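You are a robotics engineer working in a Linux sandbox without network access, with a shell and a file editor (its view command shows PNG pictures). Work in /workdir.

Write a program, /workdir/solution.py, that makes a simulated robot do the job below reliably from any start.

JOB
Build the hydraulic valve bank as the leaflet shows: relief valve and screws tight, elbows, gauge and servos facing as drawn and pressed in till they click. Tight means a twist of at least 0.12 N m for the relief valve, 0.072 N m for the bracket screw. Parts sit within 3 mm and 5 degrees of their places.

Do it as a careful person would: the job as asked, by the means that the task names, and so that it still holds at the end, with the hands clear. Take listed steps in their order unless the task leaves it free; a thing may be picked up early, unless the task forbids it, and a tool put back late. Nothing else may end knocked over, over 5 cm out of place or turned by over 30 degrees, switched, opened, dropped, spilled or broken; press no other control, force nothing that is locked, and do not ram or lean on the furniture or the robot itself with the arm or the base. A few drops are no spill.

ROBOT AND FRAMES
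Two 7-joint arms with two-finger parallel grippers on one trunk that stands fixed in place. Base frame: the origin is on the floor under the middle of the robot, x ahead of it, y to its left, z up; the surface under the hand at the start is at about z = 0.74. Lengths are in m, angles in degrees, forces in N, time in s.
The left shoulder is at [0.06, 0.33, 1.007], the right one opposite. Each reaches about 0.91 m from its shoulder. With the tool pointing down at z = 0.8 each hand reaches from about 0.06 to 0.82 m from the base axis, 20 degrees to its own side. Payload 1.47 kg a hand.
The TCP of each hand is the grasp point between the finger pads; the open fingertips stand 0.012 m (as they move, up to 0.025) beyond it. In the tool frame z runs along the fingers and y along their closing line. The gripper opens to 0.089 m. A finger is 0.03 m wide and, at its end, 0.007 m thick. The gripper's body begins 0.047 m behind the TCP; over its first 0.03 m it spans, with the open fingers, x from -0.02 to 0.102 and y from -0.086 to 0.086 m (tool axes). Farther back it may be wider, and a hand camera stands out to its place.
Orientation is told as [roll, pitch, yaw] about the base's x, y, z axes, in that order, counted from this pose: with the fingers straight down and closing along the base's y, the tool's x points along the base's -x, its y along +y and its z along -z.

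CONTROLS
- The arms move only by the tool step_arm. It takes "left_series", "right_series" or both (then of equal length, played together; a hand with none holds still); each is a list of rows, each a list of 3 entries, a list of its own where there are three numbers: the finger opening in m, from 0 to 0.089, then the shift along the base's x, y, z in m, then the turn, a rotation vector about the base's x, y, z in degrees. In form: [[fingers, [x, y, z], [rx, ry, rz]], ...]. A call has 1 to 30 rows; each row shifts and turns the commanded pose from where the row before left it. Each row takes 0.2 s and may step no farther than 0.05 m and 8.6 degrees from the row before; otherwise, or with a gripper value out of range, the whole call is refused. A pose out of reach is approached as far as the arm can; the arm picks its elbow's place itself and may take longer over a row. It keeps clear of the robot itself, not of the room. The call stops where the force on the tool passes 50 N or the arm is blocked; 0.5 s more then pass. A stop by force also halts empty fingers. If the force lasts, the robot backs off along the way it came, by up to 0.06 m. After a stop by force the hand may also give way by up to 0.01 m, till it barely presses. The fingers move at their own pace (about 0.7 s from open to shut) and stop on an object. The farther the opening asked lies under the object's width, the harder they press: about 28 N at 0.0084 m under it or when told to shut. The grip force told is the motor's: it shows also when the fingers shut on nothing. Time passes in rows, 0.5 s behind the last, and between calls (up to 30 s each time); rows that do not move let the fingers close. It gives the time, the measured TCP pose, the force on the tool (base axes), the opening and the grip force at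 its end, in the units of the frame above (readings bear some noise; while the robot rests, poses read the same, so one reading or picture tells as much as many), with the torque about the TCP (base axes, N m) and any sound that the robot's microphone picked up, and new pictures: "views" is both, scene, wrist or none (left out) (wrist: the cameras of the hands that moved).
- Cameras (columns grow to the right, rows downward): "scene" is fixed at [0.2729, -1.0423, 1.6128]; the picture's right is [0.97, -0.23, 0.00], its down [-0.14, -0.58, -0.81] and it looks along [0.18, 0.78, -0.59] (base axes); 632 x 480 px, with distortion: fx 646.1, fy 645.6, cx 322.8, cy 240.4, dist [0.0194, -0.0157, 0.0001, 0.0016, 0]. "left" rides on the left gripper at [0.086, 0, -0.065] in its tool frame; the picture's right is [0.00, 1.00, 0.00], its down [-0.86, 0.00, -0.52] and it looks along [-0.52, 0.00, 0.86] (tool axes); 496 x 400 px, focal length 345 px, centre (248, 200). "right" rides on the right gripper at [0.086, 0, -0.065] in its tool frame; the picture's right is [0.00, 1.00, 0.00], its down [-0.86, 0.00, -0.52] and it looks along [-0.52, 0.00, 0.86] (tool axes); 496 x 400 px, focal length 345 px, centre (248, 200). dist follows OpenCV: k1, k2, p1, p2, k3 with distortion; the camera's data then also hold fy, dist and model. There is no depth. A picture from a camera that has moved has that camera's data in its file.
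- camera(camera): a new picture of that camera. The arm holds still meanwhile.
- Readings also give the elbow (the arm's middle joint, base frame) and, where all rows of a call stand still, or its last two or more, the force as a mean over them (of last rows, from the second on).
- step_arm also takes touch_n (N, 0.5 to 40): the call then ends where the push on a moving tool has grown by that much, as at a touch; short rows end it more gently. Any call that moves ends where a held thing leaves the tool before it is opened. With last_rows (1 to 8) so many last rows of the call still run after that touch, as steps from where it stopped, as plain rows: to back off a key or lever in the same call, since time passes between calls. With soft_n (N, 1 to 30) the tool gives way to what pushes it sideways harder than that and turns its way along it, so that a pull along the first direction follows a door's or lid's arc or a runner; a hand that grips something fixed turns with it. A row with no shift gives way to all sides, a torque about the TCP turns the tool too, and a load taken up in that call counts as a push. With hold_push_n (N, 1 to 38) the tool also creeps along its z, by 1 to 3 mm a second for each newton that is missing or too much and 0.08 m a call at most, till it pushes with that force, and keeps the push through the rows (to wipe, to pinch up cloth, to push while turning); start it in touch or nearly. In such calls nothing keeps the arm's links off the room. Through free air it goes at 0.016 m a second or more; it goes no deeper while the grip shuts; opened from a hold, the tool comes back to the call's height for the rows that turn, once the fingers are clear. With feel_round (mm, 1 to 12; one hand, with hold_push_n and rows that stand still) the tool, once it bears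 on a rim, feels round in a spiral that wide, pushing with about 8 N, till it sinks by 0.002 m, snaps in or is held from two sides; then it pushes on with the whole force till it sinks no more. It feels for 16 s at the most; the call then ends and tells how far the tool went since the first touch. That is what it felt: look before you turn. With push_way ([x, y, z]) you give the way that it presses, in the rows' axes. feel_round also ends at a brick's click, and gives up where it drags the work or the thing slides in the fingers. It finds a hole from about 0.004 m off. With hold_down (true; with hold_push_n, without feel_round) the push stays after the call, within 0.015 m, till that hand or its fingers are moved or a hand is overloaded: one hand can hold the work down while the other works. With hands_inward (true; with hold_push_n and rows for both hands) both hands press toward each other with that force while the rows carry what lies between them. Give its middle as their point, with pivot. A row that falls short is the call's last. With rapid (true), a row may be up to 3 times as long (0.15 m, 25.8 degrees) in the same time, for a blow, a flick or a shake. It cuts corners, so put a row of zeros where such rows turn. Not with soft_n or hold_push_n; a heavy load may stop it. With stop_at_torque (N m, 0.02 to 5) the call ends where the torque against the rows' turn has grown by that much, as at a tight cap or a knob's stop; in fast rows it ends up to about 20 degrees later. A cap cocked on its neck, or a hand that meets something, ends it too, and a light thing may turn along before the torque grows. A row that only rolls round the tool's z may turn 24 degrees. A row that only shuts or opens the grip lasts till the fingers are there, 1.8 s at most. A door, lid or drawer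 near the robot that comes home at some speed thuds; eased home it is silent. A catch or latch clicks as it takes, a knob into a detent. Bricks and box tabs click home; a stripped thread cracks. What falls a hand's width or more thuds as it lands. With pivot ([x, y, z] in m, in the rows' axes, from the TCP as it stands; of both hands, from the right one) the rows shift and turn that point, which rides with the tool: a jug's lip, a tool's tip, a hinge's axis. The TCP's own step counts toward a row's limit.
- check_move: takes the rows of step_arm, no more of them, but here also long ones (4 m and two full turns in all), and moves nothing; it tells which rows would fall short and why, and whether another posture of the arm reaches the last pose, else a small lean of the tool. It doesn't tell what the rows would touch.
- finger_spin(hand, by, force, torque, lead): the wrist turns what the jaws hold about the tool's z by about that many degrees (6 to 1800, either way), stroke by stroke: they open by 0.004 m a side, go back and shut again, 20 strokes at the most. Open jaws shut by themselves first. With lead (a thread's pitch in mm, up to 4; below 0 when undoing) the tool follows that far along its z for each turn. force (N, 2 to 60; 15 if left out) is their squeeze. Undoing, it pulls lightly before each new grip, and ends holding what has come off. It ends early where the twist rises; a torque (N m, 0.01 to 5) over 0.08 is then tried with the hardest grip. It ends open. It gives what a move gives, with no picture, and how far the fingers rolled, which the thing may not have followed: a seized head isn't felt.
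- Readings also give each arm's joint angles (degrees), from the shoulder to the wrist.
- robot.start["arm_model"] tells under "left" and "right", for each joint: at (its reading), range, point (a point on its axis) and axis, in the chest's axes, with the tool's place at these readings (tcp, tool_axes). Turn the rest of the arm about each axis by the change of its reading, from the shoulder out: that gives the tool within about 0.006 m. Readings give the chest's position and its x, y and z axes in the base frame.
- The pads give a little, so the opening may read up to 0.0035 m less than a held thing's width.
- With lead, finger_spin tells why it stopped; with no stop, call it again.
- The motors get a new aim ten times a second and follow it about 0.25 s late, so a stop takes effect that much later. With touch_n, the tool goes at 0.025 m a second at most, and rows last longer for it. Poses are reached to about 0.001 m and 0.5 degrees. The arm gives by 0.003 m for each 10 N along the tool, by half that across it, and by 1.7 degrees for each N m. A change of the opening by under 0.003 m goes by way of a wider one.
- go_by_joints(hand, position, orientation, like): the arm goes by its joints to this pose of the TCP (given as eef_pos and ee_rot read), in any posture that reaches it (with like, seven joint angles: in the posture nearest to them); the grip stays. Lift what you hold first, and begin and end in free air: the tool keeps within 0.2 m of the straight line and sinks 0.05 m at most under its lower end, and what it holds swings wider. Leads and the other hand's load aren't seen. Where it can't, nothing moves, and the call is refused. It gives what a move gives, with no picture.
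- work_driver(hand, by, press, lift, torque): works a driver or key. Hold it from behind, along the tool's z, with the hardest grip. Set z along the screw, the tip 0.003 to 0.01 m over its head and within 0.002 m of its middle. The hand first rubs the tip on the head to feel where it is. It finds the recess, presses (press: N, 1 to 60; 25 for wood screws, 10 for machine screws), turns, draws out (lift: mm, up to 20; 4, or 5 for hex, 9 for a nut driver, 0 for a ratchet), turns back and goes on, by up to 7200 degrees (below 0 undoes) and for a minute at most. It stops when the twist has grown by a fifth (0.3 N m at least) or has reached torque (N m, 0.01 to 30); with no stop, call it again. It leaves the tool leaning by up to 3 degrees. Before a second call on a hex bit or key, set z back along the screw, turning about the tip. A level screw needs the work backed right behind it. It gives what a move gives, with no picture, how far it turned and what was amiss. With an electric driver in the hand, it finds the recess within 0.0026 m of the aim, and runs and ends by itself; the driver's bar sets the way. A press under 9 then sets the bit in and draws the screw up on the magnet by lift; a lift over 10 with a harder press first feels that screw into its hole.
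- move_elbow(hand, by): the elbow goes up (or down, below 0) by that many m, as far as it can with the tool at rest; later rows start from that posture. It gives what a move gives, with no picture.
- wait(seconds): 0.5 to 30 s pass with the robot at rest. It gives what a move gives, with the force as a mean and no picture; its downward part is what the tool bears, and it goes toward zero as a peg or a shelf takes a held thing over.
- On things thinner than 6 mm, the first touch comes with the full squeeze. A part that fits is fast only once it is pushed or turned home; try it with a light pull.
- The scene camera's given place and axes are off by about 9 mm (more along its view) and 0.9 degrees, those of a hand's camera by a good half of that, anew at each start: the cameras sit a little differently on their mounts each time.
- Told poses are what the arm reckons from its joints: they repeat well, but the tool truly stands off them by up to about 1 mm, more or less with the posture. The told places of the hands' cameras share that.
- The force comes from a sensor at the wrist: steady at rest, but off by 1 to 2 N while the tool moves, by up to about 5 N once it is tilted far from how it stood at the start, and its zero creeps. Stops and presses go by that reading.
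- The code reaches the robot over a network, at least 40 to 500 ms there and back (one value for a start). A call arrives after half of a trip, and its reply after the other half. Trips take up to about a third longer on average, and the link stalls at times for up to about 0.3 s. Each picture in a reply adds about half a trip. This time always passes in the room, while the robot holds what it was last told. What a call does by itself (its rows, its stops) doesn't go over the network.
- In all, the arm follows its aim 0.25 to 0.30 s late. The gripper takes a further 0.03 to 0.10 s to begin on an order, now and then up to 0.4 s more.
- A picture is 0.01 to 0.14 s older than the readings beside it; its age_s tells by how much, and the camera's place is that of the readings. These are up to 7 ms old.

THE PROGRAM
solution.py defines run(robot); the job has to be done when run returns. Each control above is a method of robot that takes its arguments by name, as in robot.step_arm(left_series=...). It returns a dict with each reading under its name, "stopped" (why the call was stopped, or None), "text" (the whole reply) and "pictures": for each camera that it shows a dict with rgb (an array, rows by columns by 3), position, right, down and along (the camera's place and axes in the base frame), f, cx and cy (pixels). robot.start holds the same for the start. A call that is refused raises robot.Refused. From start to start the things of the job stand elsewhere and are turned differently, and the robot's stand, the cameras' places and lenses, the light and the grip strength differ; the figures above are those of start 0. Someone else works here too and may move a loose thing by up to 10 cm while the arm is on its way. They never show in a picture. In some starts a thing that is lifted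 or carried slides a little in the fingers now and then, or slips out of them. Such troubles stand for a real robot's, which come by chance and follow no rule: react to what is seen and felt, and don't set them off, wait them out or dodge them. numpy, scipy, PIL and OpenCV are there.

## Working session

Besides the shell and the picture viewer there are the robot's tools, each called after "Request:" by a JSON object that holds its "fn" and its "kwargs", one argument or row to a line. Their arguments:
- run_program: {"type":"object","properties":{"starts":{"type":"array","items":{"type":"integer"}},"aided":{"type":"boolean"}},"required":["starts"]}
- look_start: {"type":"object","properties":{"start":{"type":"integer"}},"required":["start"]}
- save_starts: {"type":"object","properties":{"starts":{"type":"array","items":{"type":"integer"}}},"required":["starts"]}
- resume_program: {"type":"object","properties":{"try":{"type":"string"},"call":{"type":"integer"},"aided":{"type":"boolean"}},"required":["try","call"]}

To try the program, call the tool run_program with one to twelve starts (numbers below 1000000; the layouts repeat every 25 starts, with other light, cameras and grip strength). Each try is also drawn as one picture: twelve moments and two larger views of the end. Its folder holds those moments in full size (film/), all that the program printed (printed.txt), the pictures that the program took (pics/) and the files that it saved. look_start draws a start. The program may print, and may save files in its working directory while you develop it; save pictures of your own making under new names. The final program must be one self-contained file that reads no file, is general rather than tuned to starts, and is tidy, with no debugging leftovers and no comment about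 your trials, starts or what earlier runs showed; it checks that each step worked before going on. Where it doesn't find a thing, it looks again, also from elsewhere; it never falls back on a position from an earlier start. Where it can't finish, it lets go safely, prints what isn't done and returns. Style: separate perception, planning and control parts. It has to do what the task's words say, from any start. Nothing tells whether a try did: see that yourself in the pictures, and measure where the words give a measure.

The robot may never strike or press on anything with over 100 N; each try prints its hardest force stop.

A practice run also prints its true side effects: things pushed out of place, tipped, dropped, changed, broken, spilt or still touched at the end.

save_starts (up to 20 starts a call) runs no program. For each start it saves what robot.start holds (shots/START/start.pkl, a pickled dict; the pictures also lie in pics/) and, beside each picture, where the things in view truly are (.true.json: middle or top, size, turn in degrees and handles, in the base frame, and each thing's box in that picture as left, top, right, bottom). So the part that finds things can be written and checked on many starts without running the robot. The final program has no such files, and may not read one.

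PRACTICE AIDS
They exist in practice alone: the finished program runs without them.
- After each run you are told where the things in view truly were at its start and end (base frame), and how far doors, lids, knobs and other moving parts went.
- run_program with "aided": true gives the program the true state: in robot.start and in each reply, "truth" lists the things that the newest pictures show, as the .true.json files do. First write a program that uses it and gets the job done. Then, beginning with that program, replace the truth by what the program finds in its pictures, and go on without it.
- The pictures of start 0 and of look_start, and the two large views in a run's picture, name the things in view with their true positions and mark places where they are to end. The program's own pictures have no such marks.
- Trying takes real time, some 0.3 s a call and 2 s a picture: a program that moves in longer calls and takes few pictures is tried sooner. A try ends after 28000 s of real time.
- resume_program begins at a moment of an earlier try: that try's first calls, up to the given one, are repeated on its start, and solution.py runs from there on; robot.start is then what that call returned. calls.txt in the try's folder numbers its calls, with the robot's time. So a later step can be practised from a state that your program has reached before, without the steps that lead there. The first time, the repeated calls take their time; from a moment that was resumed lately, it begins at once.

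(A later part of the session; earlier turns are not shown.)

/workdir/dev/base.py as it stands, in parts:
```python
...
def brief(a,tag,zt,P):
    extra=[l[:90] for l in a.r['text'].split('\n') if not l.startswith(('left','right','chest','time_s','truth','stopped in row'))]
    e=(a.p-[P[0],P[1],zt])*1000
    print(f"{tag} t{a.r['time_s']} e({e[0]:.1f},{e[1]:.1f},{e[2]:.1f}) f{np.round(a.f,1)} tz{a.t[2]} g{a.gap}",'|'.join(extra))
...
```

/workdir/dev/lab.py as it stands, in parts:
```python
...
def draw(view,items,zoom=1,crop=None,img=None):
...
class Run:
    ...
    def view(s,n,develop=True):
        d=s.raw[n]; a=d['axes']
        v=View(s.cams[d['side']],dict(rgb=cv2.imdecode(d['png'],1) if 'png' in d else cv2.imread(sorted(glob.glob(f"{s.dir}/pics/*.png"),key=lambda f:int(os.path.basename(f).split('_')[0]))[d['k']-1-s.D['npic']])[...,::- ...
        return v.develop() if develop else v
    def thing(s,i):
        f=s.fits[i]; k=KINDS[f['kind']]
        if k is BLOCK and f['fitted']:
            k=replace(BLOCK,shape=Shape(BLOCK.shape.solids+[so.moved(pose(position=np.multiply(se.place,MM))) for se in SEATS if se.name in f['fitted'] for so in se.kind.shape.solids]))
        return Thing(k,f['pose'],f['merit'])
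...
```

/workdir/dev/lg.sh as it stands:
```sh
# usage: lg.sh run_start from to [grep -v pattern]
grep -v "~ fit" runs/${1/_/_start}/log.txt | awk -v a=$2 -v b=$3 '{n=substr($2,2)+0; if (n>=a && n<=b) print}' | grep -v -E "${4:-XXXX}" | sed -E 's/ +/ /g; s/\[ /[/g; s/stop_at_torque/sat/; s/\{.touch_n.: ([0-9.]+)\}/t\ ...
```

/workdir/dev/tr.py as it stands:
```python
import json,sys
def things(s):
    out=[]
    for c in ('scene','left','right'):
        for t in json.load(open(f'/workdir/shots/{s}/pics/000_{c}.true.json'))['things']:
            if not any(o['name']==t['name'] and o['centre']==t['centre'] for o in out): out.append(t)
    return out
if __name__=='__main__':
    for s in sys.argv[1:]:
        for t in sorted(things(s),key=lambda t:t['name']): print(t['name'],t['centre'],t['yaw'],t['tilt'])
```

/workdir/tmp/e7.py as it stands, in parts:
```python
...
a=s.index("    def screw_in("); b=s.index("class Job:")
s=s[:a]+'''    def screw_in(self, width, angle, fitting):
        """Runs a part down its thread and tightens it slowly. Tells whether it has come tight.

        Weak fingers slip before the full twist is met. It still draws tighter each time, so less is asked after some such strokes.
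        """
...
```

```bash
cd /workdir && for s in 0 1 4 8 11 15 17 19 23 24; do echo == $s; awk '/fill relief/{p=1} /fill spool/{p=0} p' runs/041_start$s/log.txt | grep -E "~ seated|~ follow.*valve block|STROKE|stop_at" | sed -e 's/np.float64//' | awk '/valve block/ && /follow/{match($0,/tyaw[-0-9.]+/); b=substr($0,RSTART+4,RLENGTH-4); next} /seated/{match($0,/tyaw[-0-9.]+/); y=substr($0,RSTART+4,RLENGTH-4); printf "[%d %d] ", y,b; next} /STROKE/{gsub(/[^-0-9. ]/,"",$0); printf "%s: b%d y%d | ", $3,$4,$6; next} /stop_at/{match($0,/j7 [-0-9.]+/); j=substr($0,RSTART,RLENGTH); match($0,/row [0-9]+/); r=RSTART?substr($0,RSTART,RLENGTH):"-"; match($0,/g[0-9]+\.[0-9] /); printf "(%s %s %s) ", j, r, substr($0,RSTART,RLENGTH-1)}' | cut -c1-700; echo; done; ls runs/041_start0; cat runs/041_start0/printed.txt
```

```text
== 0
[99 -96] [99 -96] (j7 -44.2 - g27.9) (j7 -44.6 - g27.9) (j7 -44.5 - g28.0) (j7 -44.3 - g27.8) (j7 -44.5 - g27.9) (j7 76.1 row 6 g27.7) 0.08: b-95 y111 | (j7 133.0 row 3 g28.0) 0.16: b-95 y108 | [108 -95] 

== 1
[-127 -89] [-127 -89] (j7 98.4 - g27.7) (j7 97.7 - g27.8) (j7 97.5 - g28.0) (j7 98.3 - g27.9) (j7 98.3 - g27.8) (j7 -24.2 row 6 g28.3) 0.08: b-89 y-103 | (j7 -72.7 row 5 g27.4) 0.16: b-89 y-114 | [-114 -89] 

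== 4
[-60 -91] [-60 -91] (j7 136.4 - g27.4) (j7 136.1 - g27.8) (j7 136.8 - g27.7) (j7 136.8 - g27.6) (j7 136.6 - g27.6) (j7 28.7 row 6 g27.6) 0.08: b-90 y-67 | (j7 -43.2 row 2 g28.1) 0.16: b-90 y-71 | [-71 -90] 

== 8
[-16 79] [-16 79] (j7 45.2 - g24.9) (j7 45.0 - g25.0) (j7 46.0 - g24.3) (j7 46.2 - g24.8) (j7 45.7 - g24.8) (j7 -59.1 row 7 g24.8) 0.08: b78 y-19 | (j7 -131.6 row 3 g25.3) 0.16: b78 y-24 | [-24 78] 

== 11
[149 -113] [149 -113] (j7 54.4 - g28.0) (j7 55.1 - g27.9) (j7 55.0 - g28.1) (j7 55.4 - g27.9) (j7 56.0 - g27.9) (j7 -59.4 row 6 g27.7) 0.08: b-113 y158 | (j7 -118.6 row 3 g27.7) 0.16: b-113 y158 | [158 -113] 

== 15
[-168 -91] [-168 -91] (j7 -140.9 - g27.9) (j7 -141.5 - g27.7) (j7 -141.2 - g28.4) (j7 -141.1 - g27.9) (j7 -141.4 - g28.0) (j7 -29.9 row 6 g28.0) 0.08: b-92 y-163 | (j7 33.5 row 3 g27.6) 0.16: b-92 y-169 | [-169 -92] 

== 17
[-20 -102] [-20 -102] (j7 -53.3 - g19.5) (j7 -54.8 - g19.8) (j7 -55.1 - g20.0) (j7 -54.8 - g19.8) (j7 -55.3 - g20.9) (j7 65.8 row 6 g19.1) 0.08: b-101 y-7 | (j7 121.1 row 3 g20.0) 0.16: b-101 y-10 | [-10 -101] 

== 19
[-122 87] [-122 87] (j7 -149.7 - g20.7) (j7 -150.5 - g21.2) (j7 -150.4 - g20.7) (j7 -150.3 - g21.1) (j7 -151.1 - g21.0) (j7 -26.8 row 6 g20.9) 0.08: b89 y-114 | (j7 35.2 row 3 g21.0) 0.16: b89 y-115 | [-115 89] 

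== 23
[-60 8] [-60 8] (j7 59.7 - g20.2) (j7 59.4 - g20.8) (j7 59.6 - g21.3) (j7 60.1 - g21.4) (j7 60.7 - g20.2) (j7 -63.7 row 6 g20.6) 0.08: b7 y-53 | (j7 -121.5 row 2 g20.5) 0.16: b7 y-56 | [-56 7] 

== 24
[37 -98] [37 -98] (j7 145.1 - g27.3) (j7 145.2 - g27.7) (j7 145.7 - g28.1) (j7 145.1 - g28.1) (j7 145.0 - g28.4) (j7 26.4 row 6 g27.6) 0.08: b-97 y49 | (j7 -31.8 row 3 g28.3) 0.16: b-97 y48 | [48 -97] 

calls.txt
film
film.png
log.pkl
log.txt
pics
printed.txt
solution.py
Not done: blue elbow, red elbow, gauge, servo plate, bracket screw 1, bracket screw 2, servo 1, servo 2, servo 3
```

```bash
cd /workdir && for s in 11 15; do echo == $s; W=220 bash dev/lg.sh 041_$s 0 9999 "moved|travel|HELD|follow|examine|search|park|step t6|last_grip" | awk '/fill servo [0-9]/{p=1} p' | sed -e 's/np.float64//' -e 's/stopped in //' -e 's/ tz[-0-9.]* / /' -e 's/ j7 [-0-9.]*//' | cut -c8-140 | awk '/fill/{n++} {a[n]=a[n] "\n" $0; if(/PRINT/) bad[n]=1} END{for(i=1;i<=n;i++) if(bad[i]) print a[i]}' | head -64; done
```

```text
== 11

#813 fill servo 3
#819 fetch servo m0.92 [462.6 -108.3 747.6] yaw14.0 up[-100 0 0] e[0.1 -0.2 0.6] tyaw166.0 tilt90 servo 3
#819 = grasp (right [482.5 -113.2 765.8] tilt0 q[27 21 0 128 0 32 41], hold w29 slant90 [-20.5 -0. 18.2]) 
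#823 . step t6 [483.2 -113.2 781.9] f [0.5 0.1 0.1] gap36.0 g0.0 
#824 . step t4 [482.9 -113.1 765.5] f [0.4 0. -0.3] gap36.0 g0.1 
#827 = seating None 
#827 lay_down servo 3
#827 = laying [483.4 -155.4 747.4] up[-100 0 0] 
#829 . step t4 [473.6 -137.7 771.1] f [0.5 -0.1 -0.6] gap29.9 g28.4 
#830 . step t2.5 [472.4 -137.2 765.4] f [0.5 0. 0.3] gap29.9 g28.2 row 6: TOUCH
#837 fetch servo m0.89 [482.7 -155.4 747.7] yaw-155.5 up[-100 0 0] e[-0.1 -0.3 0.7] tyaw-60.0 tilt90 servo 3
#837 = grasp (right [468.1 -130.1 766. ] tilt65 q[61 39 -11 115 -55 72 151], hold w29 slant25 [-4.2 -0. 34.2]) 
#844 . step t6 [468.2 -131.4 782.2] f [0.6 -0.2 0.2] gap36.0 g0.0 
#845 . step t4 [469.8 -130.2 766.3] f [0.6 -0.3 0.3] gap36.0 g0.0 
#846 . step t4 [468.8 -130.5 765.6] f [0.6 -0.4 0. ] gap36.0 g0.0 
#849 = seating (0, 0.0015) 
#849 insert servo 3 0 0.0015
#853 . step t4 [611. -99.6 845.5] f [0.3 -0.2 -0.2] gap29.9 g27.5 
#855 . step t4 [611. -99.3 840.1] f [0.4 0. -0.2] gap29.9 g27.9 
#857 . step t4 [611.8 -98.9 837.6] f [0.3 -0.2 -0.4] gap29.9 g27.8 
#858 . step t4 [610.7 -99.4 837.4] f [0.3 -0.5 -0.8] gap29.9 g27.9 
#859 . step t3 [611.1 -99.2 828.9] f [0.3 0.1 0.3] gap29.9 g27.5 
#861 check servo 3
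#862 ~ seated 222 (v862) servo m0.59 [603.9 -115.6 799.9] yaw-114.8 up[0 0 100] e[-0.1 0.4 0.5] tyaw-114.0 tilt0
#862 off [0.3 -0.1 0.8]
#862 = find_placed -179.7 
#862 PRINT servo 3: the servo 3 sits askew
#862 fetch servo m0.00 [603.9 -115.6 799.9] yaw65.2 up[0 0 100] e[-0.1 0.4 0.5] tyaw-114.0 tilt0 servo 3
#862 = grasp (right [603.9 -115.6 831.4] tilt0 q[21 30 0 99 0 51 -134], hold w15 slant0 [-0. 0. 31.5]) 
#866 . step t6 [603. -115.6 847.1] f [0.4 -0.3 -0.1] gap21.9 g0.1 
#867 . step t4 [604.3 -115.5 831.1] f [0.4 -0.1 -0.2] gap21.9 g0.1 
#868 . step t4 [603.4 -116.1 831.7] f [0.4 -0.2 -0.2] gap21.9 g0.1 
#871 = seating (0, 0) 
#871 insert servo 3 0 0
#874 . step t4 [603.6 -116. 846.9] f [0.3 -0.1 -0.6] gap14.8 g27.9 
#876 . step t4 [603.5 -115. 841.4] f [0.6 -0.4 -0.5] gap14.8 g27.8 
#878 . step t4 [603.6 -115. 838.9] f [0.3 -0.2 -0.5] gap14.8 g27.9 
#879 . step t4 [604.2 -115.8 838.9] f [0.3 -0.3 -0.3] gap14.8 g28.7 
#880 . step t3 [604.2 -115.8 836.5] f [0.1 -0.2 -0.5] gap14.8 g28.6 row 3: TOUCH
#881 . step t3 [603.6 -115.8 830.4] f [-0.7 -0.1 -0.9] gap14.8 g27.8 heard: snap|row 6: TOUCH
#883 check servo 3
#884 ~ seated 232 (v884) servo m0.82 [603.9 -115.9 797.1] yaw66.1 up[0 0 100] e[0.9 -0.9 -1.3] tyaw66.0 tilt0
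#884 off [0.2 0.6 -0.1]
#884 = find_placed 179.6 
#884 PRINT servo 3: the servo 3 sits askew
#884 fetch servo m0.00 [603.9 -115.9 797.1] yaw66.1 up[0 0 100] e[0.9 -0.9 -1.3] tyaw66.0 tilt0 servo 3
#884 = grasp (right [603.9 -115.9 826.8] tilt0 q[21 31 0 99 0 50 135], hold w29 slant0 [-0. -0. 29.7]) 
#888 . step t6 [604.6 -115.7 843. ] f [0.2 -0.1 -0.1] gap36.0 g0.1 
#889 . step t4 [606. -116.3 826.3] f [0.4 -0.3 -0.2] gap36.0 g0.0 
#890 . step t4 [605.7 -115.1 826.4] f [0.5 -0.3 -0.3] gap36.0 g0.1 
#892 . step [605.4 -115.8 872.4] f [0.4 0.2 -0.6] gap29.9 g27.9 heard: pop
#893 = seating (0, 0) 
#893 insert servo 3 0 0
#896 . step t4 [604.8 -117.2 845.4] f [0.5 -0.4 -0.3] gap29.9 g27.7 
#898 . step t4 [604.8 -115.9 839.7] f [0.4 -0.3 -0.4] gap29.9 g28.1 
#900 . step t4 [603.8 -116.6 836.8] f [0.2 -0.2 -0.6] gap29.9 g27.8 
#901 . step t4 [605.2 -117. 837. ] f [0.6 0.1 -0.5] gap29.9 g28.1 
#902 . step t3 [604.8 -116.8 834. ] f [0. -0.1 -0.2] gap29.9 g27.7 row 5: TOUCH
#903 . step t3 [604.8 -116.8 834. ] f [0.1 -0.2 -0.3] gap29.9 g27.6 row 3: TOUCH
#904 . step t4 [606. -116.1 837.2] f [0.2 -0.4 -0.6] gap29.9 g27.5 
#905 . step t3 [606. -116.1 834.7] f [0. -0.3 0.2] gap29.9 g28.4 row 4: TOUCH
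#906 . step t3 [605.9 -116.2 834.6] f [0.1 -0.4 0. ] gap29.9 g27.3 row 3: TOUCH
#907 . step t4 [604.3 -115.9 837.8] f [0.5 -0.2 -0.8] gap29.9 g27.4 
== 15

#938 fill servo 2
#943 fetch servo m0.89 [553.8 218.8 747.7] yaw58.5 up[-100 0 0] e[0.4 0.5 0.7] tyaw-49.0 tilt90 servo 2
#943 = grasp (left [540.1 234. 766. ] tilt0 q[12 23 0 124 0 33 -37], hold w29 slant90 [20.5 -0. 18.2]) 
#950 . step t6 [540.3 234.1 782.2] f [-0.2 -0.7 1.4] gap36.0 g0.0 
#951 . step t4 [539.7 232.5 766.1] f [-0.3 -0.7 1.4] gap36.0 g0.2 
#952 . step t4 [539.6 232.6 766.2] f [-0.2 -0.6 1.4] gap36.0 g0.1 
#955 = seating None 
#955 lay_down servo 2
#955 = laying [455.4 91.4 747.4] up[-100 0 0] 
#957 . step t4 [445.2 73.7 771.6] f [-0.2 -0.5 1.1] gap30.0 g28.5 
#958 . step t2.5 [445.9 73.1 766.4] f [-0.3 -0.5 1.8] gap30.0 g28.1 row 6: TOUCH
#965 fetch servo m0.92 [455.3 90. 747. ] yaw121.2 up[-100 0 0] e[-0.5 -0.1 -0. ] tyaw59.0 tilt90 servo 2
#965 = grasp (left [440.5 64.2 767.7] tilt65 q[54 44 6 104 -56 86 154], hold w29 slant25 [-6.2 0. 35.7]) 
#972 . step t6 [440.9 64.8 784.2] f [-0.1 -1.1 1.7] gap36.0 g0.1 
#973 . step t4 [440.4 63.4 768.1] f [0. -0.9 1.9] gap36.0 g0.2 
#974 . step t4 [438.6 64.4 766.5] f [-0.3 -1. 2. ] gap36.0 g0.0 
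#977 = seating (0, 0) 
#977 insert servo 2 0 0
#982 . step t4 [566.4 17.3 845.9] f [0. -0.1 0.9] gap30.0 g28.1 
#984 . step t4 [565.2 17.5 838.7] f [-0.2 -0.2 1.2] gap30.0 g27.9 
#986 . step t4 [566.2 16. 837.8] f [0. -0.1 1.1] gap30.0 g28.4 
#987 . step t4 [565.7 17.3 837.4] f [0. -0.3 1.1] gap30.0 g28.3 
#988 . step t3 [565.4 17.1 835.1] f [-0.1 0. 1.1] gap30.0 g26.9 row 3: TOUCH
#989 . step t3 [565.5 17.7 829. ] f [1.4 0.6 0.3] gap30.0 g27.8 heard: snap|row 7: TOUCH
#991 check servo 2
#992 ~ seated 244 (v992) servo m0.63 [564.8 -2. 798.2] yaw-91.1 up[0 0 100] e[-1.2 -0. -0.2] tyaw-91.0 tilt0
#992 off [-0. -0.3 0.2]
#992 = find_placed 179.8 
#992 PRINT servo 2: the servo 2 sits askew
#992 fetch servo m0.00 [564.8 -2. 798.2] yaw88.9 up[0 0 100] e[-1.2 -0. -0.2] tyaw-91.0 tilt0 servo 2
#992 = grasp (left [564.8 -2. 827.9] tilt0 q[30 34 5 93 -3 53 -56], hold w29 slant0 [-0. -0. 29.7]) 
#995 . step t6 [565. -1.8 844.5] f [-0.1 -0.8 1.9] gap36.0 g0.1 
#996 . step t4 [564.4 -2.7 828. ] f [-0.3 -0.3 1.4] gap36.0 g0.1 
#997 . step [564.1 -2.8 827.9] f [1.1 0.9 1.5] gap30.0 g27.9 heard: pop
#999 = seating (0, 0) 
#999 insert servo 2 0 0
#1002 . step t4 [563.9 -1.9 845.5] f [-0.3 -0.4 1.5] gap30.0 g28.5 
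#1004 . step t4 [563.9 -1.9 838.1] f [-0.2 -0.3 1.4] gap30.0 g27.4 
#1006 . step t4 [564.2 -3. 837.4] f [-0.1 -0.3 1.4] gap30.0 g27.8 
#1007 . step t4 [563.7 -2.1 837.3] f [-0.2 -0.5 1.4] gap30.0 g28.3 
#1008 . step t3 [564.1 -1.9 827.7] f [0.5 -0.8 0.6] gap30.0 g27.8 heard: snap|row 9: TOUCH
#1010 check servo 2
#1011 ~ seated 254 (v1011) servo m0.70 [564.3 -2.5 797.5] yaw88.6 up[0 0 100] e[-0.7 -1.5 -0.9] tyaw89.0 tilt0
#1011 off [0. 0. 0.3]
#1011 = find_placed -179.6 
#1011 PRINT servo 2: the servo 2 sits askew
#1011 fetch servo m0.00 [564.3 -2.5 797.5] yaw88.6 up[0 0 100] e[-0.7 -1.5 -0.9] tyaw89.0 tilt0 servo 2
#1011 = grasp (left [564.3 -2.5 827.2] tilt0 q[30 34 5 93 -3 53 -56], hold w29 slant0 [-0. 0. 29.7]) 
#1014 . step t6 [565.2 -1.7 843.4] f [0. -0.5 1.7] gap36.0 g0.0 
#1015 . step t4 [564.5 -1.5 826.8] f [-0.2 -0.5 1.5] gap36.0 g0.0 
#1017 . step [564.3 -1.1 871.9] f [-0.2 -0.1 1. ] gap30.0 g27.7 heard: pop
#1018 = seating (0, 0) 
#1018 insert servo 2 0 0
#1021 . step t4 [563. -2.1 844.5] f [-0.2 -0.3 1.2] gap30.0 g28.3 
#1023 . step t4 [563.8 -2.1 838.6] f [0. -0.3 1.4] gap30.0 g28.1 
#1025 . step t4 [564.1 -3.3 836. ] f [-0.1 -0.2 1.6] gap30.0 g28.3 
#1026 . step t4 [563.8 -2.1 835.5] f [-0.1 -0.3 1.4] gap30.0 g28.2 
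#1027 . step t3 [563.7 -2.3 827.1] f [0.4 -0.6 0.2] gap30.0 g28.1 heard: snap|row 8: TOUCH
#1029 check servo 2
#1030 ~ seated 264 (v1030) servo m0.71 [563.4 -1.8 798. ] yaw-91.1 up[0 0 100] e[-0.7 -0.8 -0.4] tyaw-91.0 tilt0
#1030 off [-0.1 -0.4 0.3]
#1030 = find_placed 0.2945 
```

```bash
cd /workdir && cat src/d_search.py
```

```text
PLAN_CELL = 2 * MM
PLAN = np.moveaxis(np.mgrid[-0.1:1.1:PLAN_CELL, -0.9:0.8:PLAN_CELL], 0, -1)
FLAT = (3, 3, 0.4, 0.5, 0.5, 10)
LEANING = (4, 4, 4, 20, 20, 20)
LEAST_MERIT = 0.42
RACK_HEIGHT = 23 * MM
TALLEST = 0.23
STEP = 0.1 * MM


@dataclass(eq=False)
class Thing:
    kind: Kind
    pose: np.ndarray
    merit: float = 0.0    # how well the pictures bear the pose out, 1 at best,
    support: float = 0.0  # and that weighed by how much of them it explains
    sure: bool = False    # it has been seen from close by
    failures: int = 0

    @property
    def middle(self):
        return apply(self.pose, self.kind.shape.middle)


def plan_cells(points, cell=PLAN_CELL):
    """Where points are on the plan of the bench, as pixels of a map."""
    return ((points[..., :2] - PLAN[0, 0] + (PLAN_CELL - cell) / 2) / cell)[..., ::-1]


def on_plan(view, image, height):
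    """An image (0 to 1) laid onto the plan at a height over the bench, and where the view reaches."""
    steps = np.array([Y * PLAN_CELL, X * PLAN_CELL, np.r_[PLAN[0, 0], TABLE + height] - view.eye])
    lens = np.array([[view.focal, 0, view.centre[0]], [0, view.focal, view.centre[1]], [0, 0, 1]])
    across, down = ((np.arange(view.size[i]) - view.centre[i]) / view.focal * view.axes[2, i] for i in (0, 1))
    depth = (TABLE + height - view.eye[2]) / np.minimum(across + down[:, None] + view.axes[2, 2], -1e-3)
    reached = (depth > 0) & (depth < view.free)
    layers = np.dstack([image * reached, reached]).astype(np.float32)
    return cv2.warpPerspective(layers, lens @ (steps @ view.axes).T, PLAN.shape[1::-1], flags=cv2.WARP_INVERSE_MAP | cv2.INTER_LINEAR)


def votes(views, image_of, height):
    """For each cell of the plan, the mean of what the views show there at a height, and how many reach it."""
    total = sum(on_plan(view, image_of(view), height) for view in views)
    return total[..., 0] / np.maximum(total[..., 1], 1), total[..., 1]


def blurred(plan, radius):
    return cv2.GaussianBlur(plan, (0, 0), radius / PLAN_CELL)


def bench_outline(views):
    """The corners of the bench top, as cells of the plan."""
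    yellow = votes(views, lambda view: view.shows(BENCH) & view.yellow[view.rows], 0)[0]
    top = cv2.morphologyEx(np.uint8(blurred(yellow, 4 * MM) > 0.55), cv2.MORPH_OPEN, np.ones((9, 9)))
    _, patches, sizes, _ = cv2.connectedComponentsWithStats(top)
    return cv2.convexHull(cv2.findNonZero(np.uint8(patches == 1 + sizes[1:, cv2.CC_STAT_AREA].argmax())))[:, 0]


def filled(outline):
    return cv2.fillConvexPoly(np.zeros(PLAN.shape[:2], np.uint8), cv2.convexHull(np.int32(outline)), 1)


def furniture_heights(views, outline, unknown):
    """How high racks, the leaflet and other things stand over each cell. Small ones count as `unknown` high."""
    def footprint(colours, height):
        taken = votes(views, lambda view: view.shows(colours), height)[0]
        clear = votes(views, lambda view: view.shows(BENCH), height)[0]
        return cv2.morphologyEx(np.uint8(taken > 2.5 * clear + 0.05) & on_bench, cv2.MORPH_OPEN, np.ones((3, 3)))

    origin = plan_cells(np.zeros(3))
    on_bench = cv2.erode(filled(np.vstack([outline, origin + 4 * (outline - origin)])), np.ones((7, 7)))
    heights = np.float32(RACK_HEIGHT * (footprint([WOOD], 12 * MM) | footprint([WOOD], 20 * MM)))
    foreign = cv2.morphologyEx(footprint(range(BRASS, GREY), 6 * MM), cv2.MORPH_OPEN, np.ones((5, 5)))
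    for contour in cv2.findContours(foreign, cv2.RETR_EXTERNAL, cv2.CHAIN_APPROX_SIMPLE)[0]:
        corners = PLAN[tuple(cv2.approxPolyDP(cv2.convexHull(contour), 2, True)[:, 0, ::-1].T)]
        sides = np.roll(corners, -1, 0) - corners
        inward = unit(sides[:, ::-1] * [1, -1])
        front = np.argmax(norm(sides) * (inward * unit(corners)).sum(1))
        if norm(sides[front]) > 0.15:
            behind = filled(plan_cells(np.vstack([corners, corners + 0.3 * inward[front]])))
            heights = np.maximum(heights, behind * np.clip((PLAN - corners[front]) @ inward[front] * 2.2 + 0.015, 0, 0.33))
        else:
            heights = np.maximum(heights, filled(contour[:, 0]) * unknown)
    return np.float32(heights)


def resting(kind, ups, step, floor=0):
    """Poses of a thing that lies with these directions up, its mark over the origin."""
    turns = np.vstack([turn(Z, np.arange(0, 1 if kind.round and not any(up[:2]) else 360, step))
                       @ Rotation.align_vectors([Z], [unit(np.array(up, float))])[0].as_matrix() for up in ups])
    places = -turns @ np.multiply(kind.mark[:3], MM)
    places[:, 2] = TABLE + floor * MM - (turns[:, 2] @ kind.shape.corners.T).min(1)
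    return pose(turns, places)


def all_round(kind):
    """Directions all round a thing, some 30 degrees apart."""
    return [turn(Z, yaw) @ turn(Y, pitch) @ Z for pitch in range(0, 181, 30)
            for yaw in np.linspace(0, 360, 1 if kind.round else 1 + int(11 * np.sin(np.radians(pitch))), endpoint=False)]


def best_views(views, point, most=4):
    """The nearest views of a point; all by one camera, where that has two."""
    seeing = sorted((view for view in views if view.sees(point + 12 * MM * np.array([X, -X, Y, -Y])).sum() > 2),
                    key=lambda view: norm(view.eye - point))
    for view in seeing:
        same = [other for other in seeing if other.camera is view.camera]
        if len(same) > 1:
            return same[:most]
    return seeing[:most]


def weigh(kind, where, views, apart=True):
    """A thing at this pose, with its merit in the views. One that lies `apart` has bench round it."""
    shape = kind.shape
    score, area = np.sum([view.match(shape, where, grain=32) for view in views], 0)[:, 0]
    offsets, sharpness = np.hstack([view.edge_offsets(shape, where, 0)[2:] for view in views])
    if not (area and len(offsets)):
        return Thing(kind, where)
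    merit = 0.5 + 0.5 * score / (SUREST * (area + 0.03 * len(views) * (shape.radius / MM) ** 2))
    merit *= min(1, 0.25 + 0.5 * np.mean(sharpness * np.exp(-(offsets / 1.5) ** 2)))
    if apart:
        around = np.concatenate([view.surroundings(shape, where) for view in views] + [[BENCH]])
        own = np.isin(around, (DARK, PALE) if kind.colour == GREY else kind.colour)
        merit *= np.clip(0.5 + np.isin(around, (BENCH, WOOD, MIRROR)).mean(), 0, 1) * max(0, 1 - 2.5 * own.mean())
    return Thing(kind, where, merit, merit * max(score, 0) ** 0.5)


def fit_at(kind, spot, views, floors):
    """The pose that explains the views best, of a thing whose mark is near a spot."""
    def best(poses, rises, keep, play):
        across = np.linspace(-1, 1, 7) * np.clip(0.9 * kind.mark[3], 6, 18)
        shifts = np.array(list(itertools.product(across, across, rises))) * MM
        found = search(kind.shape, shifted(poses, spot * [1, 1, 0]), views, shifts, keep)
        return max((weigh(kind, refine(kind.shape, where, views, play), views) for where in found), key=support_of)

    step = np.clip(0.35 / kind.shape.radius, 5, 20)
    thing = max((best(np.vstack([resting(kind, [up], step, floor) for floor in floors]), (0,), 1 + 2 // len(kind.rests), FLAT)
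                 for up in kind.rests), key=support_of)
    if len(views) < 2 or len(kind.rests) < 2 or kind is SCREW or thing.merit < 0.15:
        return thing
    leaning = weigh(kind, refine(kind.shape, thing.pose, views, LEANING), views)
    if leaning.merit < 0.68:
        leaning = max(leaning, best(resting(kind, all_round(kind), 30), (0, 5, 10), 8, LEANING), key=support_of)
    if leaning.support < 1.06 * thing.support:
        return thing
    return weigh(kind, refine(kind.shape, settled(leaning), views, (3, 3, 0.3, 0.5, 0.5, 5), reaches=(4, 0, 0)), views)


def settled(thing):
    """The pose of a thing without the small leans and gaps that come from the fit alone."""
    ups = unit(np.array(thing.kind.rests, float)) @ (thing.pose[:3, :3] @ turn(Z, heading(thing.pose[2, :3]) * thing.kind.round)).T
    up = ups[ups[:, 2].argmax()]
    rotation = Rotation.align_vectors([Z], [up])[0].as_matrix() if angle_between(up, Z) < 14 else np.eye(3)
    where = pose(rotation, thing.middle - rotation @ thing.middle) @ thing.pose
    gap = apply(where, thing.kind.shape.corners)[:, 2].min() - TABLE
    return shifted(where, -gap * Z * (gap < 2.5 * MM))


def support_of(thing):
    return thing.support


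def find(kind, count, views, area, floors=()):
    """Up to so many things of a kind, the surest first. `area` weighs the plan's cells; what is found is painted out."""
    radius, found, fits = kind.mark[3] * MM, [], []
    height = apply(resting(kind, kind.rests[:1], 360, kind.floors[0])[0], np.multiply(kind.mark[:3], MM))[2] - TABLE
    share = votes(views, lambda view: view.chance(kind.colour), height)[0]
    strength = (blurred(share, 0.6 * radius) - 1.5 * blurred(share, radius + 12 * MM) * (kind is not PLATE)) * area
    peaks = (strength == cv2.dilate(strength, np.ones((7, 7)))) & (strength > 0.03)
    for spot in PLAN[peaks][np.argsort(-strength[peaks])][:count + 4]:
        spot = np.r_[spot, TABLE + height]
        near = [view for view in views if view.sees(spot)] if kind is STAND else best_views(views, spot)
        if near and all(norm(spot - other.middle) > 8 * MM for other in fits):
            fits.append(fit_at(kind, spot, near, kind.floors + floors))
            fits[-1].merit *= lookup(area, plan_cells(spot))
    for thing in sorted(fits, key=lambda fit: -fit.merit):
        if thing.merit > LEAST_MERIT and len(found) < count and all(norm(thing.middle - other.middle) > 9 * MM for other in found):
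            found.append(faced(thing, best_views(views, thing.middle)) or thing)
            for view in views:
                view.paint_out(kind.shape, thing.pose)
    return found


def follow(thing, views, play, reach=(6, 6), axes=np.eye(3)):
    """A thing found again near where it was, within `reach` mm along the first two of `axes`."""
    shifts = np.array(list(itertools.product(*np.outer(reach, np.linspace(-MM, MM, 9)), [0]))) @ axes.T
    starts = [thing.pose] + search(thing.kind.shape, [thing.pose], views, shifts, 1)
    fits = [weigh(thing.kind, refine(thing.kind.shape, where, views, play, axes), views, apart=False) for where in starts]
    found = fits[1] if fits[1].merit > fits[0].merit + 0.02 else fits[0]
    if thing.kind.round:
        found.pose[:3, :3] = pointed(thing.pose[:3, :3], found.pose[:3, 2])
    return found


def faced(thing, views):
    """A thing turned about its axis as its small marks show: the gauge's needle, or the servo's shaft and dot."""
    if thing.kind is SERVO:
        return replace(thing, pose=max(thing.pose @ pose(turn(Z, [0, 180])), key=lambda where: sum(
            view.match(SERVO_MARKS, where, grain=50)[0][0] for view in views)))
    return read_dial(thing, views) if thing.kind is GAUGE else thing


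def read_dial(gauge, views):
    """The gauge with its pose turned about its axis as the needle shows, or None where no view has the dial."""
    def darkness(points):
        return -sample(grey, view.project(apply(gauge.pose, (points + 19.1 * Z) * MM))[0])

    angles = np.arange(0, 360, 1.0)
    ring = turn(Z, angles) @ X
    seeing = [view for view in views if angle_between(view.eye - gauge.middle, gauge.pose[:3, 2]) < 62
              and view.sees(apply(gauge.pose, (10 * ring + 19.1 * Z) * MM)).all()]
    if not seeing:
        return None
    view = min(seeing, key=lambda other: norm(other.eye - gauge.middle))
    grey, patch = view.rgb.mean(2), np.mgrid[-4:4:0.05, -4:4:0.05, 0:1].reshape(3, 160, 160).T
    hub = patch.reshape(-1, 3)[cv2.GaussianBlur(darkness(patch), (0, 0), 12).argmax()]
    dark = darkness(hub + ring[:, None] * np.linspace(4, 10, 13)[:, None])
    dark = np.sort(dark - np.median(dark), 1)[:, :11].mean(1)
    weight = np.clip(dark - 0.4 * dark.max(), 0, None) * (abs(wrap(angles - angles[dark.argmax()])) < 15)
    return Thing(GAUGE, gauge.pose @ pose(turn(Z, heading(weight @ ring) - NEEDLE)), gauge.merit, gauge.support)


def find_held(part, view):
    """The pose of a part between the fingers, in the tool's frame: as it was, unless it has plainly slid down or tipped."""
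    closing = view.tool[:3, 1]
    side = unit(np.cross(closing, Z))
    axes = np.transpose([side, np.cross(closing, side), closing])
    before = weigh(part.kind, view.tool @ part.pose, [view], apart=False)
    found = follow(before, [view], (0.2, 0.7, 0.25, 0.7, 0.7, 1), (1, 8), axes)
    moved = norm(apply(found.pose, part.kind.shape.corners) - apply(before.pose, part.kind.shape.corners)).max()
    return inverse(view.tool) @ found.pose if moved > 2.5 * MM and found.merit > max(LEAST_MERIT, before.merit + 0.1) else part.pose


def find_seated(kind, seat_pose, views):
    """A part standing in its seat, at whatever height and turn."""
    def best(heights, rise):
        start, = search(kind.shape, seat_pose @ pose(turn(Z, turns)), views, np.outer(heights, Z * MM), 1)
        fits = [refine(kind.shape, start, views, (0.5, 0.5, rise, 0.3, 0.3, 6), reaches=reaches) for reaches in ((0, 0, 0), (4, 4, 0, 0))]
        return max((weigh(kind, where, views, apart=False) for where in fits), key=lambda fit: fit.merit)

    turns = np.zeros(1) if kind.round else np.arange(0, 360, 180 if kind in (SERVO, PLATE) else 10)
    home, raised = best([0], 0.5), best(np.arange(1.5, 9, 1.5), 2)
    return raised if raised.merit > home.merit + 0.04 else home


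class Workbench:
    """What is known of the bench: its furniture, the loose parts, and the block with what is fitted to it."""

    def __init__(self):
        self.outline = self.stand = self.block = None
        self.furniture = np.full(PLAN.shape[:2], TALLEST, np.float32)
        self.loose = []
        self.fitted = []

    def missing(self, kind):
        wanted = sum(seat.kind is kind and seat not in self.fitted for seat in SEATS)
        return wanted - sum(thing.kind is kind for thing in self.loose)

    def seat_pose(self, seat):
        return pose(pointed(self.block.pose[:3, :3]), apply(self.block.pose, np.multiply(seat.place, MM)))

    def fit(self, seat):
        """Notes that a seat is finished. Its part belongs to the block from now on."""
        self.fitted.append(seat)
        part = [solid.moved(pose(position=np.multiply(seat.place, MM))) for solid in seat.kind.shape.solids]
        self.block.kind = replace(BLOCK, shape=Shape(self.block.kind.shape.solids + part))

    def area(self):
        """How likely each cell is to hold a part."""
        area = np.float32(cv2.dilate(filled(self.outline), np.ones((7, 7))))
        if self.block:
            area *= np.clip(1.9 - 2 * norm(PLAN - self.block.middle[:2]), 0.5, 1)
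        return area

    def cleared(self, views, spared=None):
        """Copies of the views in which the known things hide what is behind them and count for nothing."""
        views = [view.behind(self.stand.kind.shape, self.stand.pose) if self.stand else view for view in views]
        views = [view.copy() for view in views]
        for thing, view in itertools.product([self.block] + self.loose, views):
            if thing and thing is not spared:
                view.paint_out(thing.kind.shape, thing.pose)
        return views

    def before_block(self, views):
        """The views without what is behind the block or sunk into it."""
        return [view.behind(self.block.kind.shape, shifted(self.block.pose, -MM * Z)) for view in views]

    def survey(self, views):
        """Takes in the whole bench anew."""
        kind = self.block.kind if self.block else BLOCK
        self.outline, self.loose, self.block, self.stand = bench_outline(views), [], None, None
        self.block, = find(kind, 1, self.cleared(views), self.area()) or [None]
        self.stand, = find(STAND, 1, self.cleared(views), self.area()) or [None]
        views = self.cleared(views)
        for kind in PARTS:
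            self.loose += find(kind, self.missing(kind), views, self.area()) if self.missing(kind) else []
        for thing in filter(None, self.loose + [self.block]):
            thing.sure = thing is self.block or (thing.kind in (SPOOL, COUPLING, RELIEF) and thing.pose[2, 2] > 0.995)
        self.furniture = furniture_heights(views, self.outline, 0.06 if self.stand else TALLEST)
        for plate in (thing for thing in self.loose if thing.kind is PLATE):
            hollow = filled(plan_cells(apply(plate.pose, box((-41, 41), (-42, 42), (0, 1), WOOD).corners))) > 0
            self.furniture[hollow & (abs(self.furniture - RACK_HEIGHT) < MM)] = 5 * MM

    def search(self, kind, views):
        """Looks for the missing parts of a kind, also on top of the racks and of the block."""
        floors = (BLOCK_TOP,) + (BLOCK_TOP + PLATE_TOP,) * any(seat.kind is PLATE for seat in self.fitted)
        found = find(kind, self.missing(kind), self.cleared(views), self.area(), floors)
        self.loose += found
        return found

    def follow_block(self, views):
        """Finds the block again near where it was, and tells whether it is there."""
        level = pose(turn(Z, heading(self.block.pose[:3, 0])), np.r_[self.block.pose[:2, 3], TABLE + BLOCK_TOP * MM])
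        found = follow(Thing(self.block.kind, level), views, (3, 3, 1.5, 0.7, 0.7, 3), (8, 8))
        self.block.sure = found.merit > 0.55
        if self.block.sure:
            self.block.pose = found.pose
        return self.block.sure

    def find_block(self, views):
        """Looks for the block after it has moved, and tells whether it is found."""
        for found in find(self.block.kind, 1, self.cleared(views, self.block), self.area()):
            self.block.pose, self.block.sure = found.pose, True
        return self.block.sure

    def heights(self, spared=None):
        """How many steps high all is that stands on the bench, on a plan with cells of 1 mm."""
        heights = cv2.resize(np.uint16(self.furniture / STEP), None, fx=2, fy=2, interpolation=cv2.INTER_NEAREST)
        things = [thing for thing in [self.block, self.stand] + self.loose if thing and thing is not spared]
        solids = [apply(thing.pose, solid.corners) for thing in things for solid in thing.kind.shape.solids]
        tops = np.zeros_like(heights)
        for corners in sorted(solids, key=lambda points: points[:, 2].max()):
            top = (corners[:, 2].max() - TABLE) / STEP
            cv2.fillConvexPoly(tops, cv2.convexHull(np.int32(plan_cells(corners, MM) * 16)), top, shift=4)
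        return np.maximum(heights, tops)
```

```bash
cd /workdir && cat > tmp/t2.py <<'E'
exec(open('dev/lab.py').read())
ims=[]
for r,fits in (('041_start11',(222,232)),('041_start15',(244,254,264))):
    R=Run(r)
    for i in fits:
        t=R.thing(i); v=R.view(R.fits[i]['views'][0])
        ims.append(draw(v,[],zoom=3,crop=(t.middle,55)))
cv2.imwrite('tmp/a.png',np.hstack(ims)[...,::-1])
E
python tmp/t2.py
```

```text
(no output)
```

View /workdir/tmp/a.png

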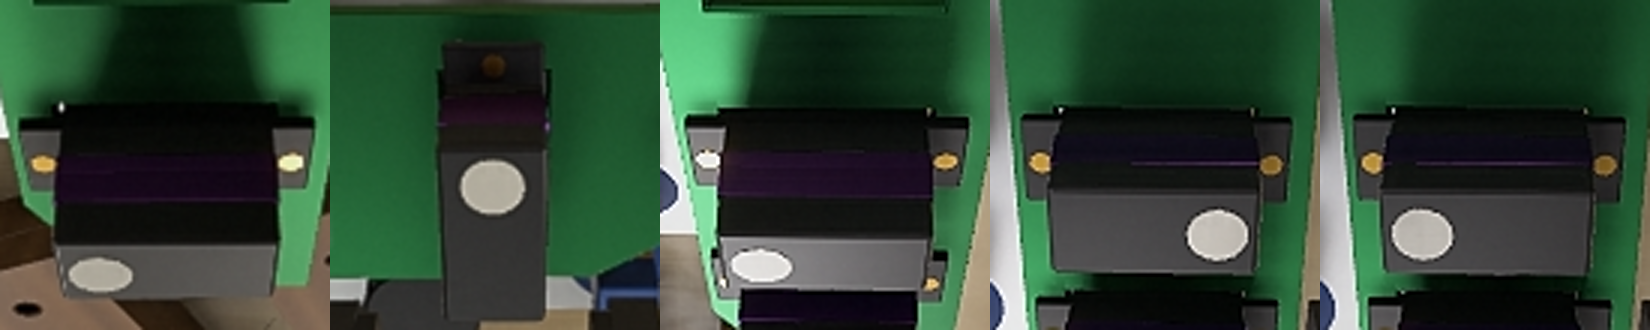

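```bash
cd /workdir && for s in 4 23 24; do echo == $s; W=220 bash dev/lg.sh 041_$s 0 9999 "moved|travel|HELD|follow|examine|search|park|step t6|last_grip|grasp|fetch|seating|lay" | awk '/fill servo [0-9]/{p=1} p' | sed -e 's/np.float64//' -e 's/stopped in //' -e 's/ tz[-0-9.]* / /' -e 's/ j7 [-0-9.]*//' | cut -c8-140 | grep -B3 -A7 "pop" | head -30; done
```

```text
== 4
#998 = find_placed -0.4575 
#999 . step t6 [679.6 -39.7 841.1] f [0.8 -0.2 1.2] gap35.9 g0.1 
#1000 . step t4 [680.2 -38.6 825.7] f [0.6 -0.1 1.4] gap35.9 g0.0 heard: snap|row 9: TOUCH
#1002 . step t14 [680.1 -38.7 825.8] f [0.3 -0.2 1.6] gap29.9 g27.8 heard: pop|row 12: TOUCH
#1004 . step t20 [679.8 -39. 826.1] f [1.3 0.2 1.4] gap29.9 g27.7 heard: snap|row 18: TOUCH
#1006 check servo 2
#1007 ~ seated 240 (v1007) servo m0.73 [679.5 -39.2 797.7] yaw-91.1 up[0 0 100] e[-0.5 0.8 -0.7] tyaw-91.0 tilt0
#1007 off [-0.1 -0.2 0.3]
#1007 = find_placed 0.0282 
#1007 fill servo 1
#1022 . step t6 [635.9 373.4 782.5] f [-1.1 -5.3 -0.3] gap35.9 g0.1 
== 23
#906 = find_placed 0.2913 
#907 . step t6 [640.2 59.3 841.1] f [0.2 -0.1 -0.4] gap36.0 g0.1 
#908 . step t4 [639.7 58.6 826.5] f [0.4 0.1 -0.1] gap36.0 g0.1 heard: snap
#910 . step t14 [639.8 58.5 826.7] f [0. 0.6 -0.1] gap30.1 g20.9 heard: pop|row 11: TOUCH
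#912 . step t20 [640.5 58.3 827.1] f [1. 0.4 0. ] gap30.1 g21.0 heard: snap|row 15: TOUCH
#914 check servo 3
#915 ~ seated 218 (v915) servo m0.72 [641.7 57.7 798.3] yaw6.2 up[0 0 100] e[0.7 -1.4 -0.1] tyaw6.0 tilt0
#915 off [-0.1 -0.8 0. ]
#915 = find_placed 0.01289 
#915 fill servo 2
#924 . step t6 [824.1 216.4 788. ] f [-0.4 0. -0.2] gap36.0 g0.0 
--
#1067 . step t6 [569.8 49.8 842.2] f [0. -0.1 -0.2] gap36.0 g0.0 
#1068 . step t4 [570.1 49.4 827.1] f [-0.1 -0.2 1.7] gap36.0 g0.1 
#1069 . step t4 [569.8 49.7 826.1] f [0.3 -0.8 2.5] gap36.5 g1.3 heard: snap
#1071 . step t14 [569.1 50.9 826.7] f [-0.2 0.1 0.9] gap30.1 g20.7 heard: pop|row 10: TOUCH
#1072 . step [569.3 50.7 826.9] f [1.8 -0.8 -2.3] gap30.1 g21.0 heard: snap
#1073 . step t20 [570.4 50.1 826.9] f [1.4 -0.5 -0.4] gap30.1 g20.7 row 15: TOUCH
#1075 check servo 1
#1076 ~ seated 254 (v1076) servo m0.67 [571.5 49.5 799.5] yaw6.5 up[0 0 100] e[0.5 -1.5 1.1] tyaw7.0 tilt0
#1076 off [0.4 -0. -0.1]
#1076 = find_placed -0.7596 
#1079 PRINT The valve bank is built.
== 24
#1121 . step t6 [656.6 -79.4 841.8] f [-0.2 0.7 -1.4] gap36.0 g0.0 
#1122 . step t4 [656.9 -80.8 826.4] f [-0.7 0.6 1.2] gap36.0 g0.3 heard: snap
#1123 . step t4 [656.7 -80.8 826.2] f [0.7 -0.1 2. ] gap36.0 g0.2 
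#1125 . step t14 [656.2 -80.5 826.7] f [-0.9 0.6 -0.3] gap30.0 g28.0 heard: pop|row 10: TOUCH
#1127 . step t20 [656.6 -80. 826.9] f [-0.6 0.4 -0.2] gap30.0 g28.5 heard: snap|row 17: TOUCH
#1129 check servo 3
#1130 ~ seated 234 (v1130) servo m0.66 [656.7 -80. 798.6] yaw-100.5 up[0 0 100] e[0.7 1. 0.2] tyaw-100.0 tilt0
#1130 off [0. -0.7 0.4]
#1130 = find_placed 0.328 
#1130 fill servo 2
#1143 . step t6 [726.7 302. 782.6] f [-0.4 0.5 0. ] gap36.0 g0.1 
```

```bash
cd /workdir && for s in 11 23; do echo == $s; W=220 bash dev/lg.sh 041_$s 0 9999 "moved|travel|HELD|follow|park" | awk '/fill gauge/{p=1} /fill servo plate/{p=0} p' | sed -e 's/np.float64//' -e 's/stopped in //' -e 's/ tz[-0-9.]* / /' -e 's/ j7 [-0-9.]*//' | cut -c8-170 | grep -B8 -A8 "PRINT" | head -30; done
```

```text
== 11
#513 = find_placed 0.7355 
#513 fasten gauge 0.7355
#513 = last_grip (right [585.5 -43.5 795.8] tilt0 q[29 36 0 96 0 48 -128], hold w28 slant0 [-0. -0. 34.3], 0.7355) 
#515 ~ seated 158 (v515) gauge m0.91 [586.6 -43.5 761.1] yaw-109.7 up[0 0 100] e[0.6 -0.5 -0.8] tyaw-114.0 tilt0
#515 off [0.2 0.1 0.1]
#515 = find_placed 0.3749 
#516 . step t6 [586.8 -42.9 811.4] f [0.2 -0.6 -0.2] gap34.3 g0.0 
#517 . step t4 [586.8 -44.6 798.1] f [0.3 -0.5 0.3] gap34.3 g0.2 row 9: TOUCH
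#518 PRINT gauge: the fingers met something on their way down
#518 check gauge
#519 ~ seated 160 (v519) gauge m0.92 [586. -43. 761.4] yaw-108.5 up[0 0 100] e[0. 0. -0.5] tyaw-114.0 tilt0
#519 off [0.2 0.1 0.1]
#519 = find_placed 0.3311 
#519 fasten gauge 0.3311
#519 = last_grip (right [586. -43. 795.7] tilt0 q[29 36 0 95 0 48 -113], hold w28 slant0 [0. 0. 34.3], 0.3311) 
#521 ~ seated 162 (v521) gauge m0.91 [586. -43.3 761.4] yaw-106.8 up[0 0 100] e[-0. -0.3 -0.6] tyaw-114.0 tilt0
#521 off [0.4 0.1 0. ]
== 23
#494 = find_placed -2.647 
#494 fasten gauge -2.647
#494 = last_grip (right [589.5 9.7 795. ] tilt0 q[33 42 0 86 0 52 127], hold w28 slant0 [-0. 0. 34.3], -2.647) 
#496 ~ seated 147 (v496) gauge m0.92 [589. 8.7 761.1] yaw6.8 up[0 0 100] e[-0. -0.3 -0.8] tyaw10.0 tilt0
#496 off [0. 0. 0.4]
#496 = find_placed -2.239 
#497 . step t6 [589.2 9. 811.2] f [-0.1 -0.4 -0.1] gap34.7 g0.1 
#498 . step t4 [588.8 9.2 797.2] f [0. -0.7 0.8] gap34.7 g0.0 row 9: TOUCH
#499 PRINT gauge: the fingers met something on their way down
#499 check gauge
#500 ~ seated 149 (v500) gauge m0.93 [589.3 8.6 761.2] yaw5.9 up[0 0 100] e[0.3 -0.4 -0.7] tyaw10.0 tilt0
#500 off [0.1 0. 0.3]
#500 = find_placed -2.504 
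#500 fasten gauge -2.504
#500 = last_grip (right [589.3 8.6 795.2] tilt0 q[33 42 0 86 0 52 -82], hold w28 slant0 [-0. 0. 34.3], -2.504) 
#502 ~ seated 151 (v502) gauge m0.95 [589.3 8.7 760.9] yaw5.5 up[0 0 100] e[0.3 -0.3 -1.1] tyaw10.0 tilt0
#502 off [0.2 -0.2 0.3]
```

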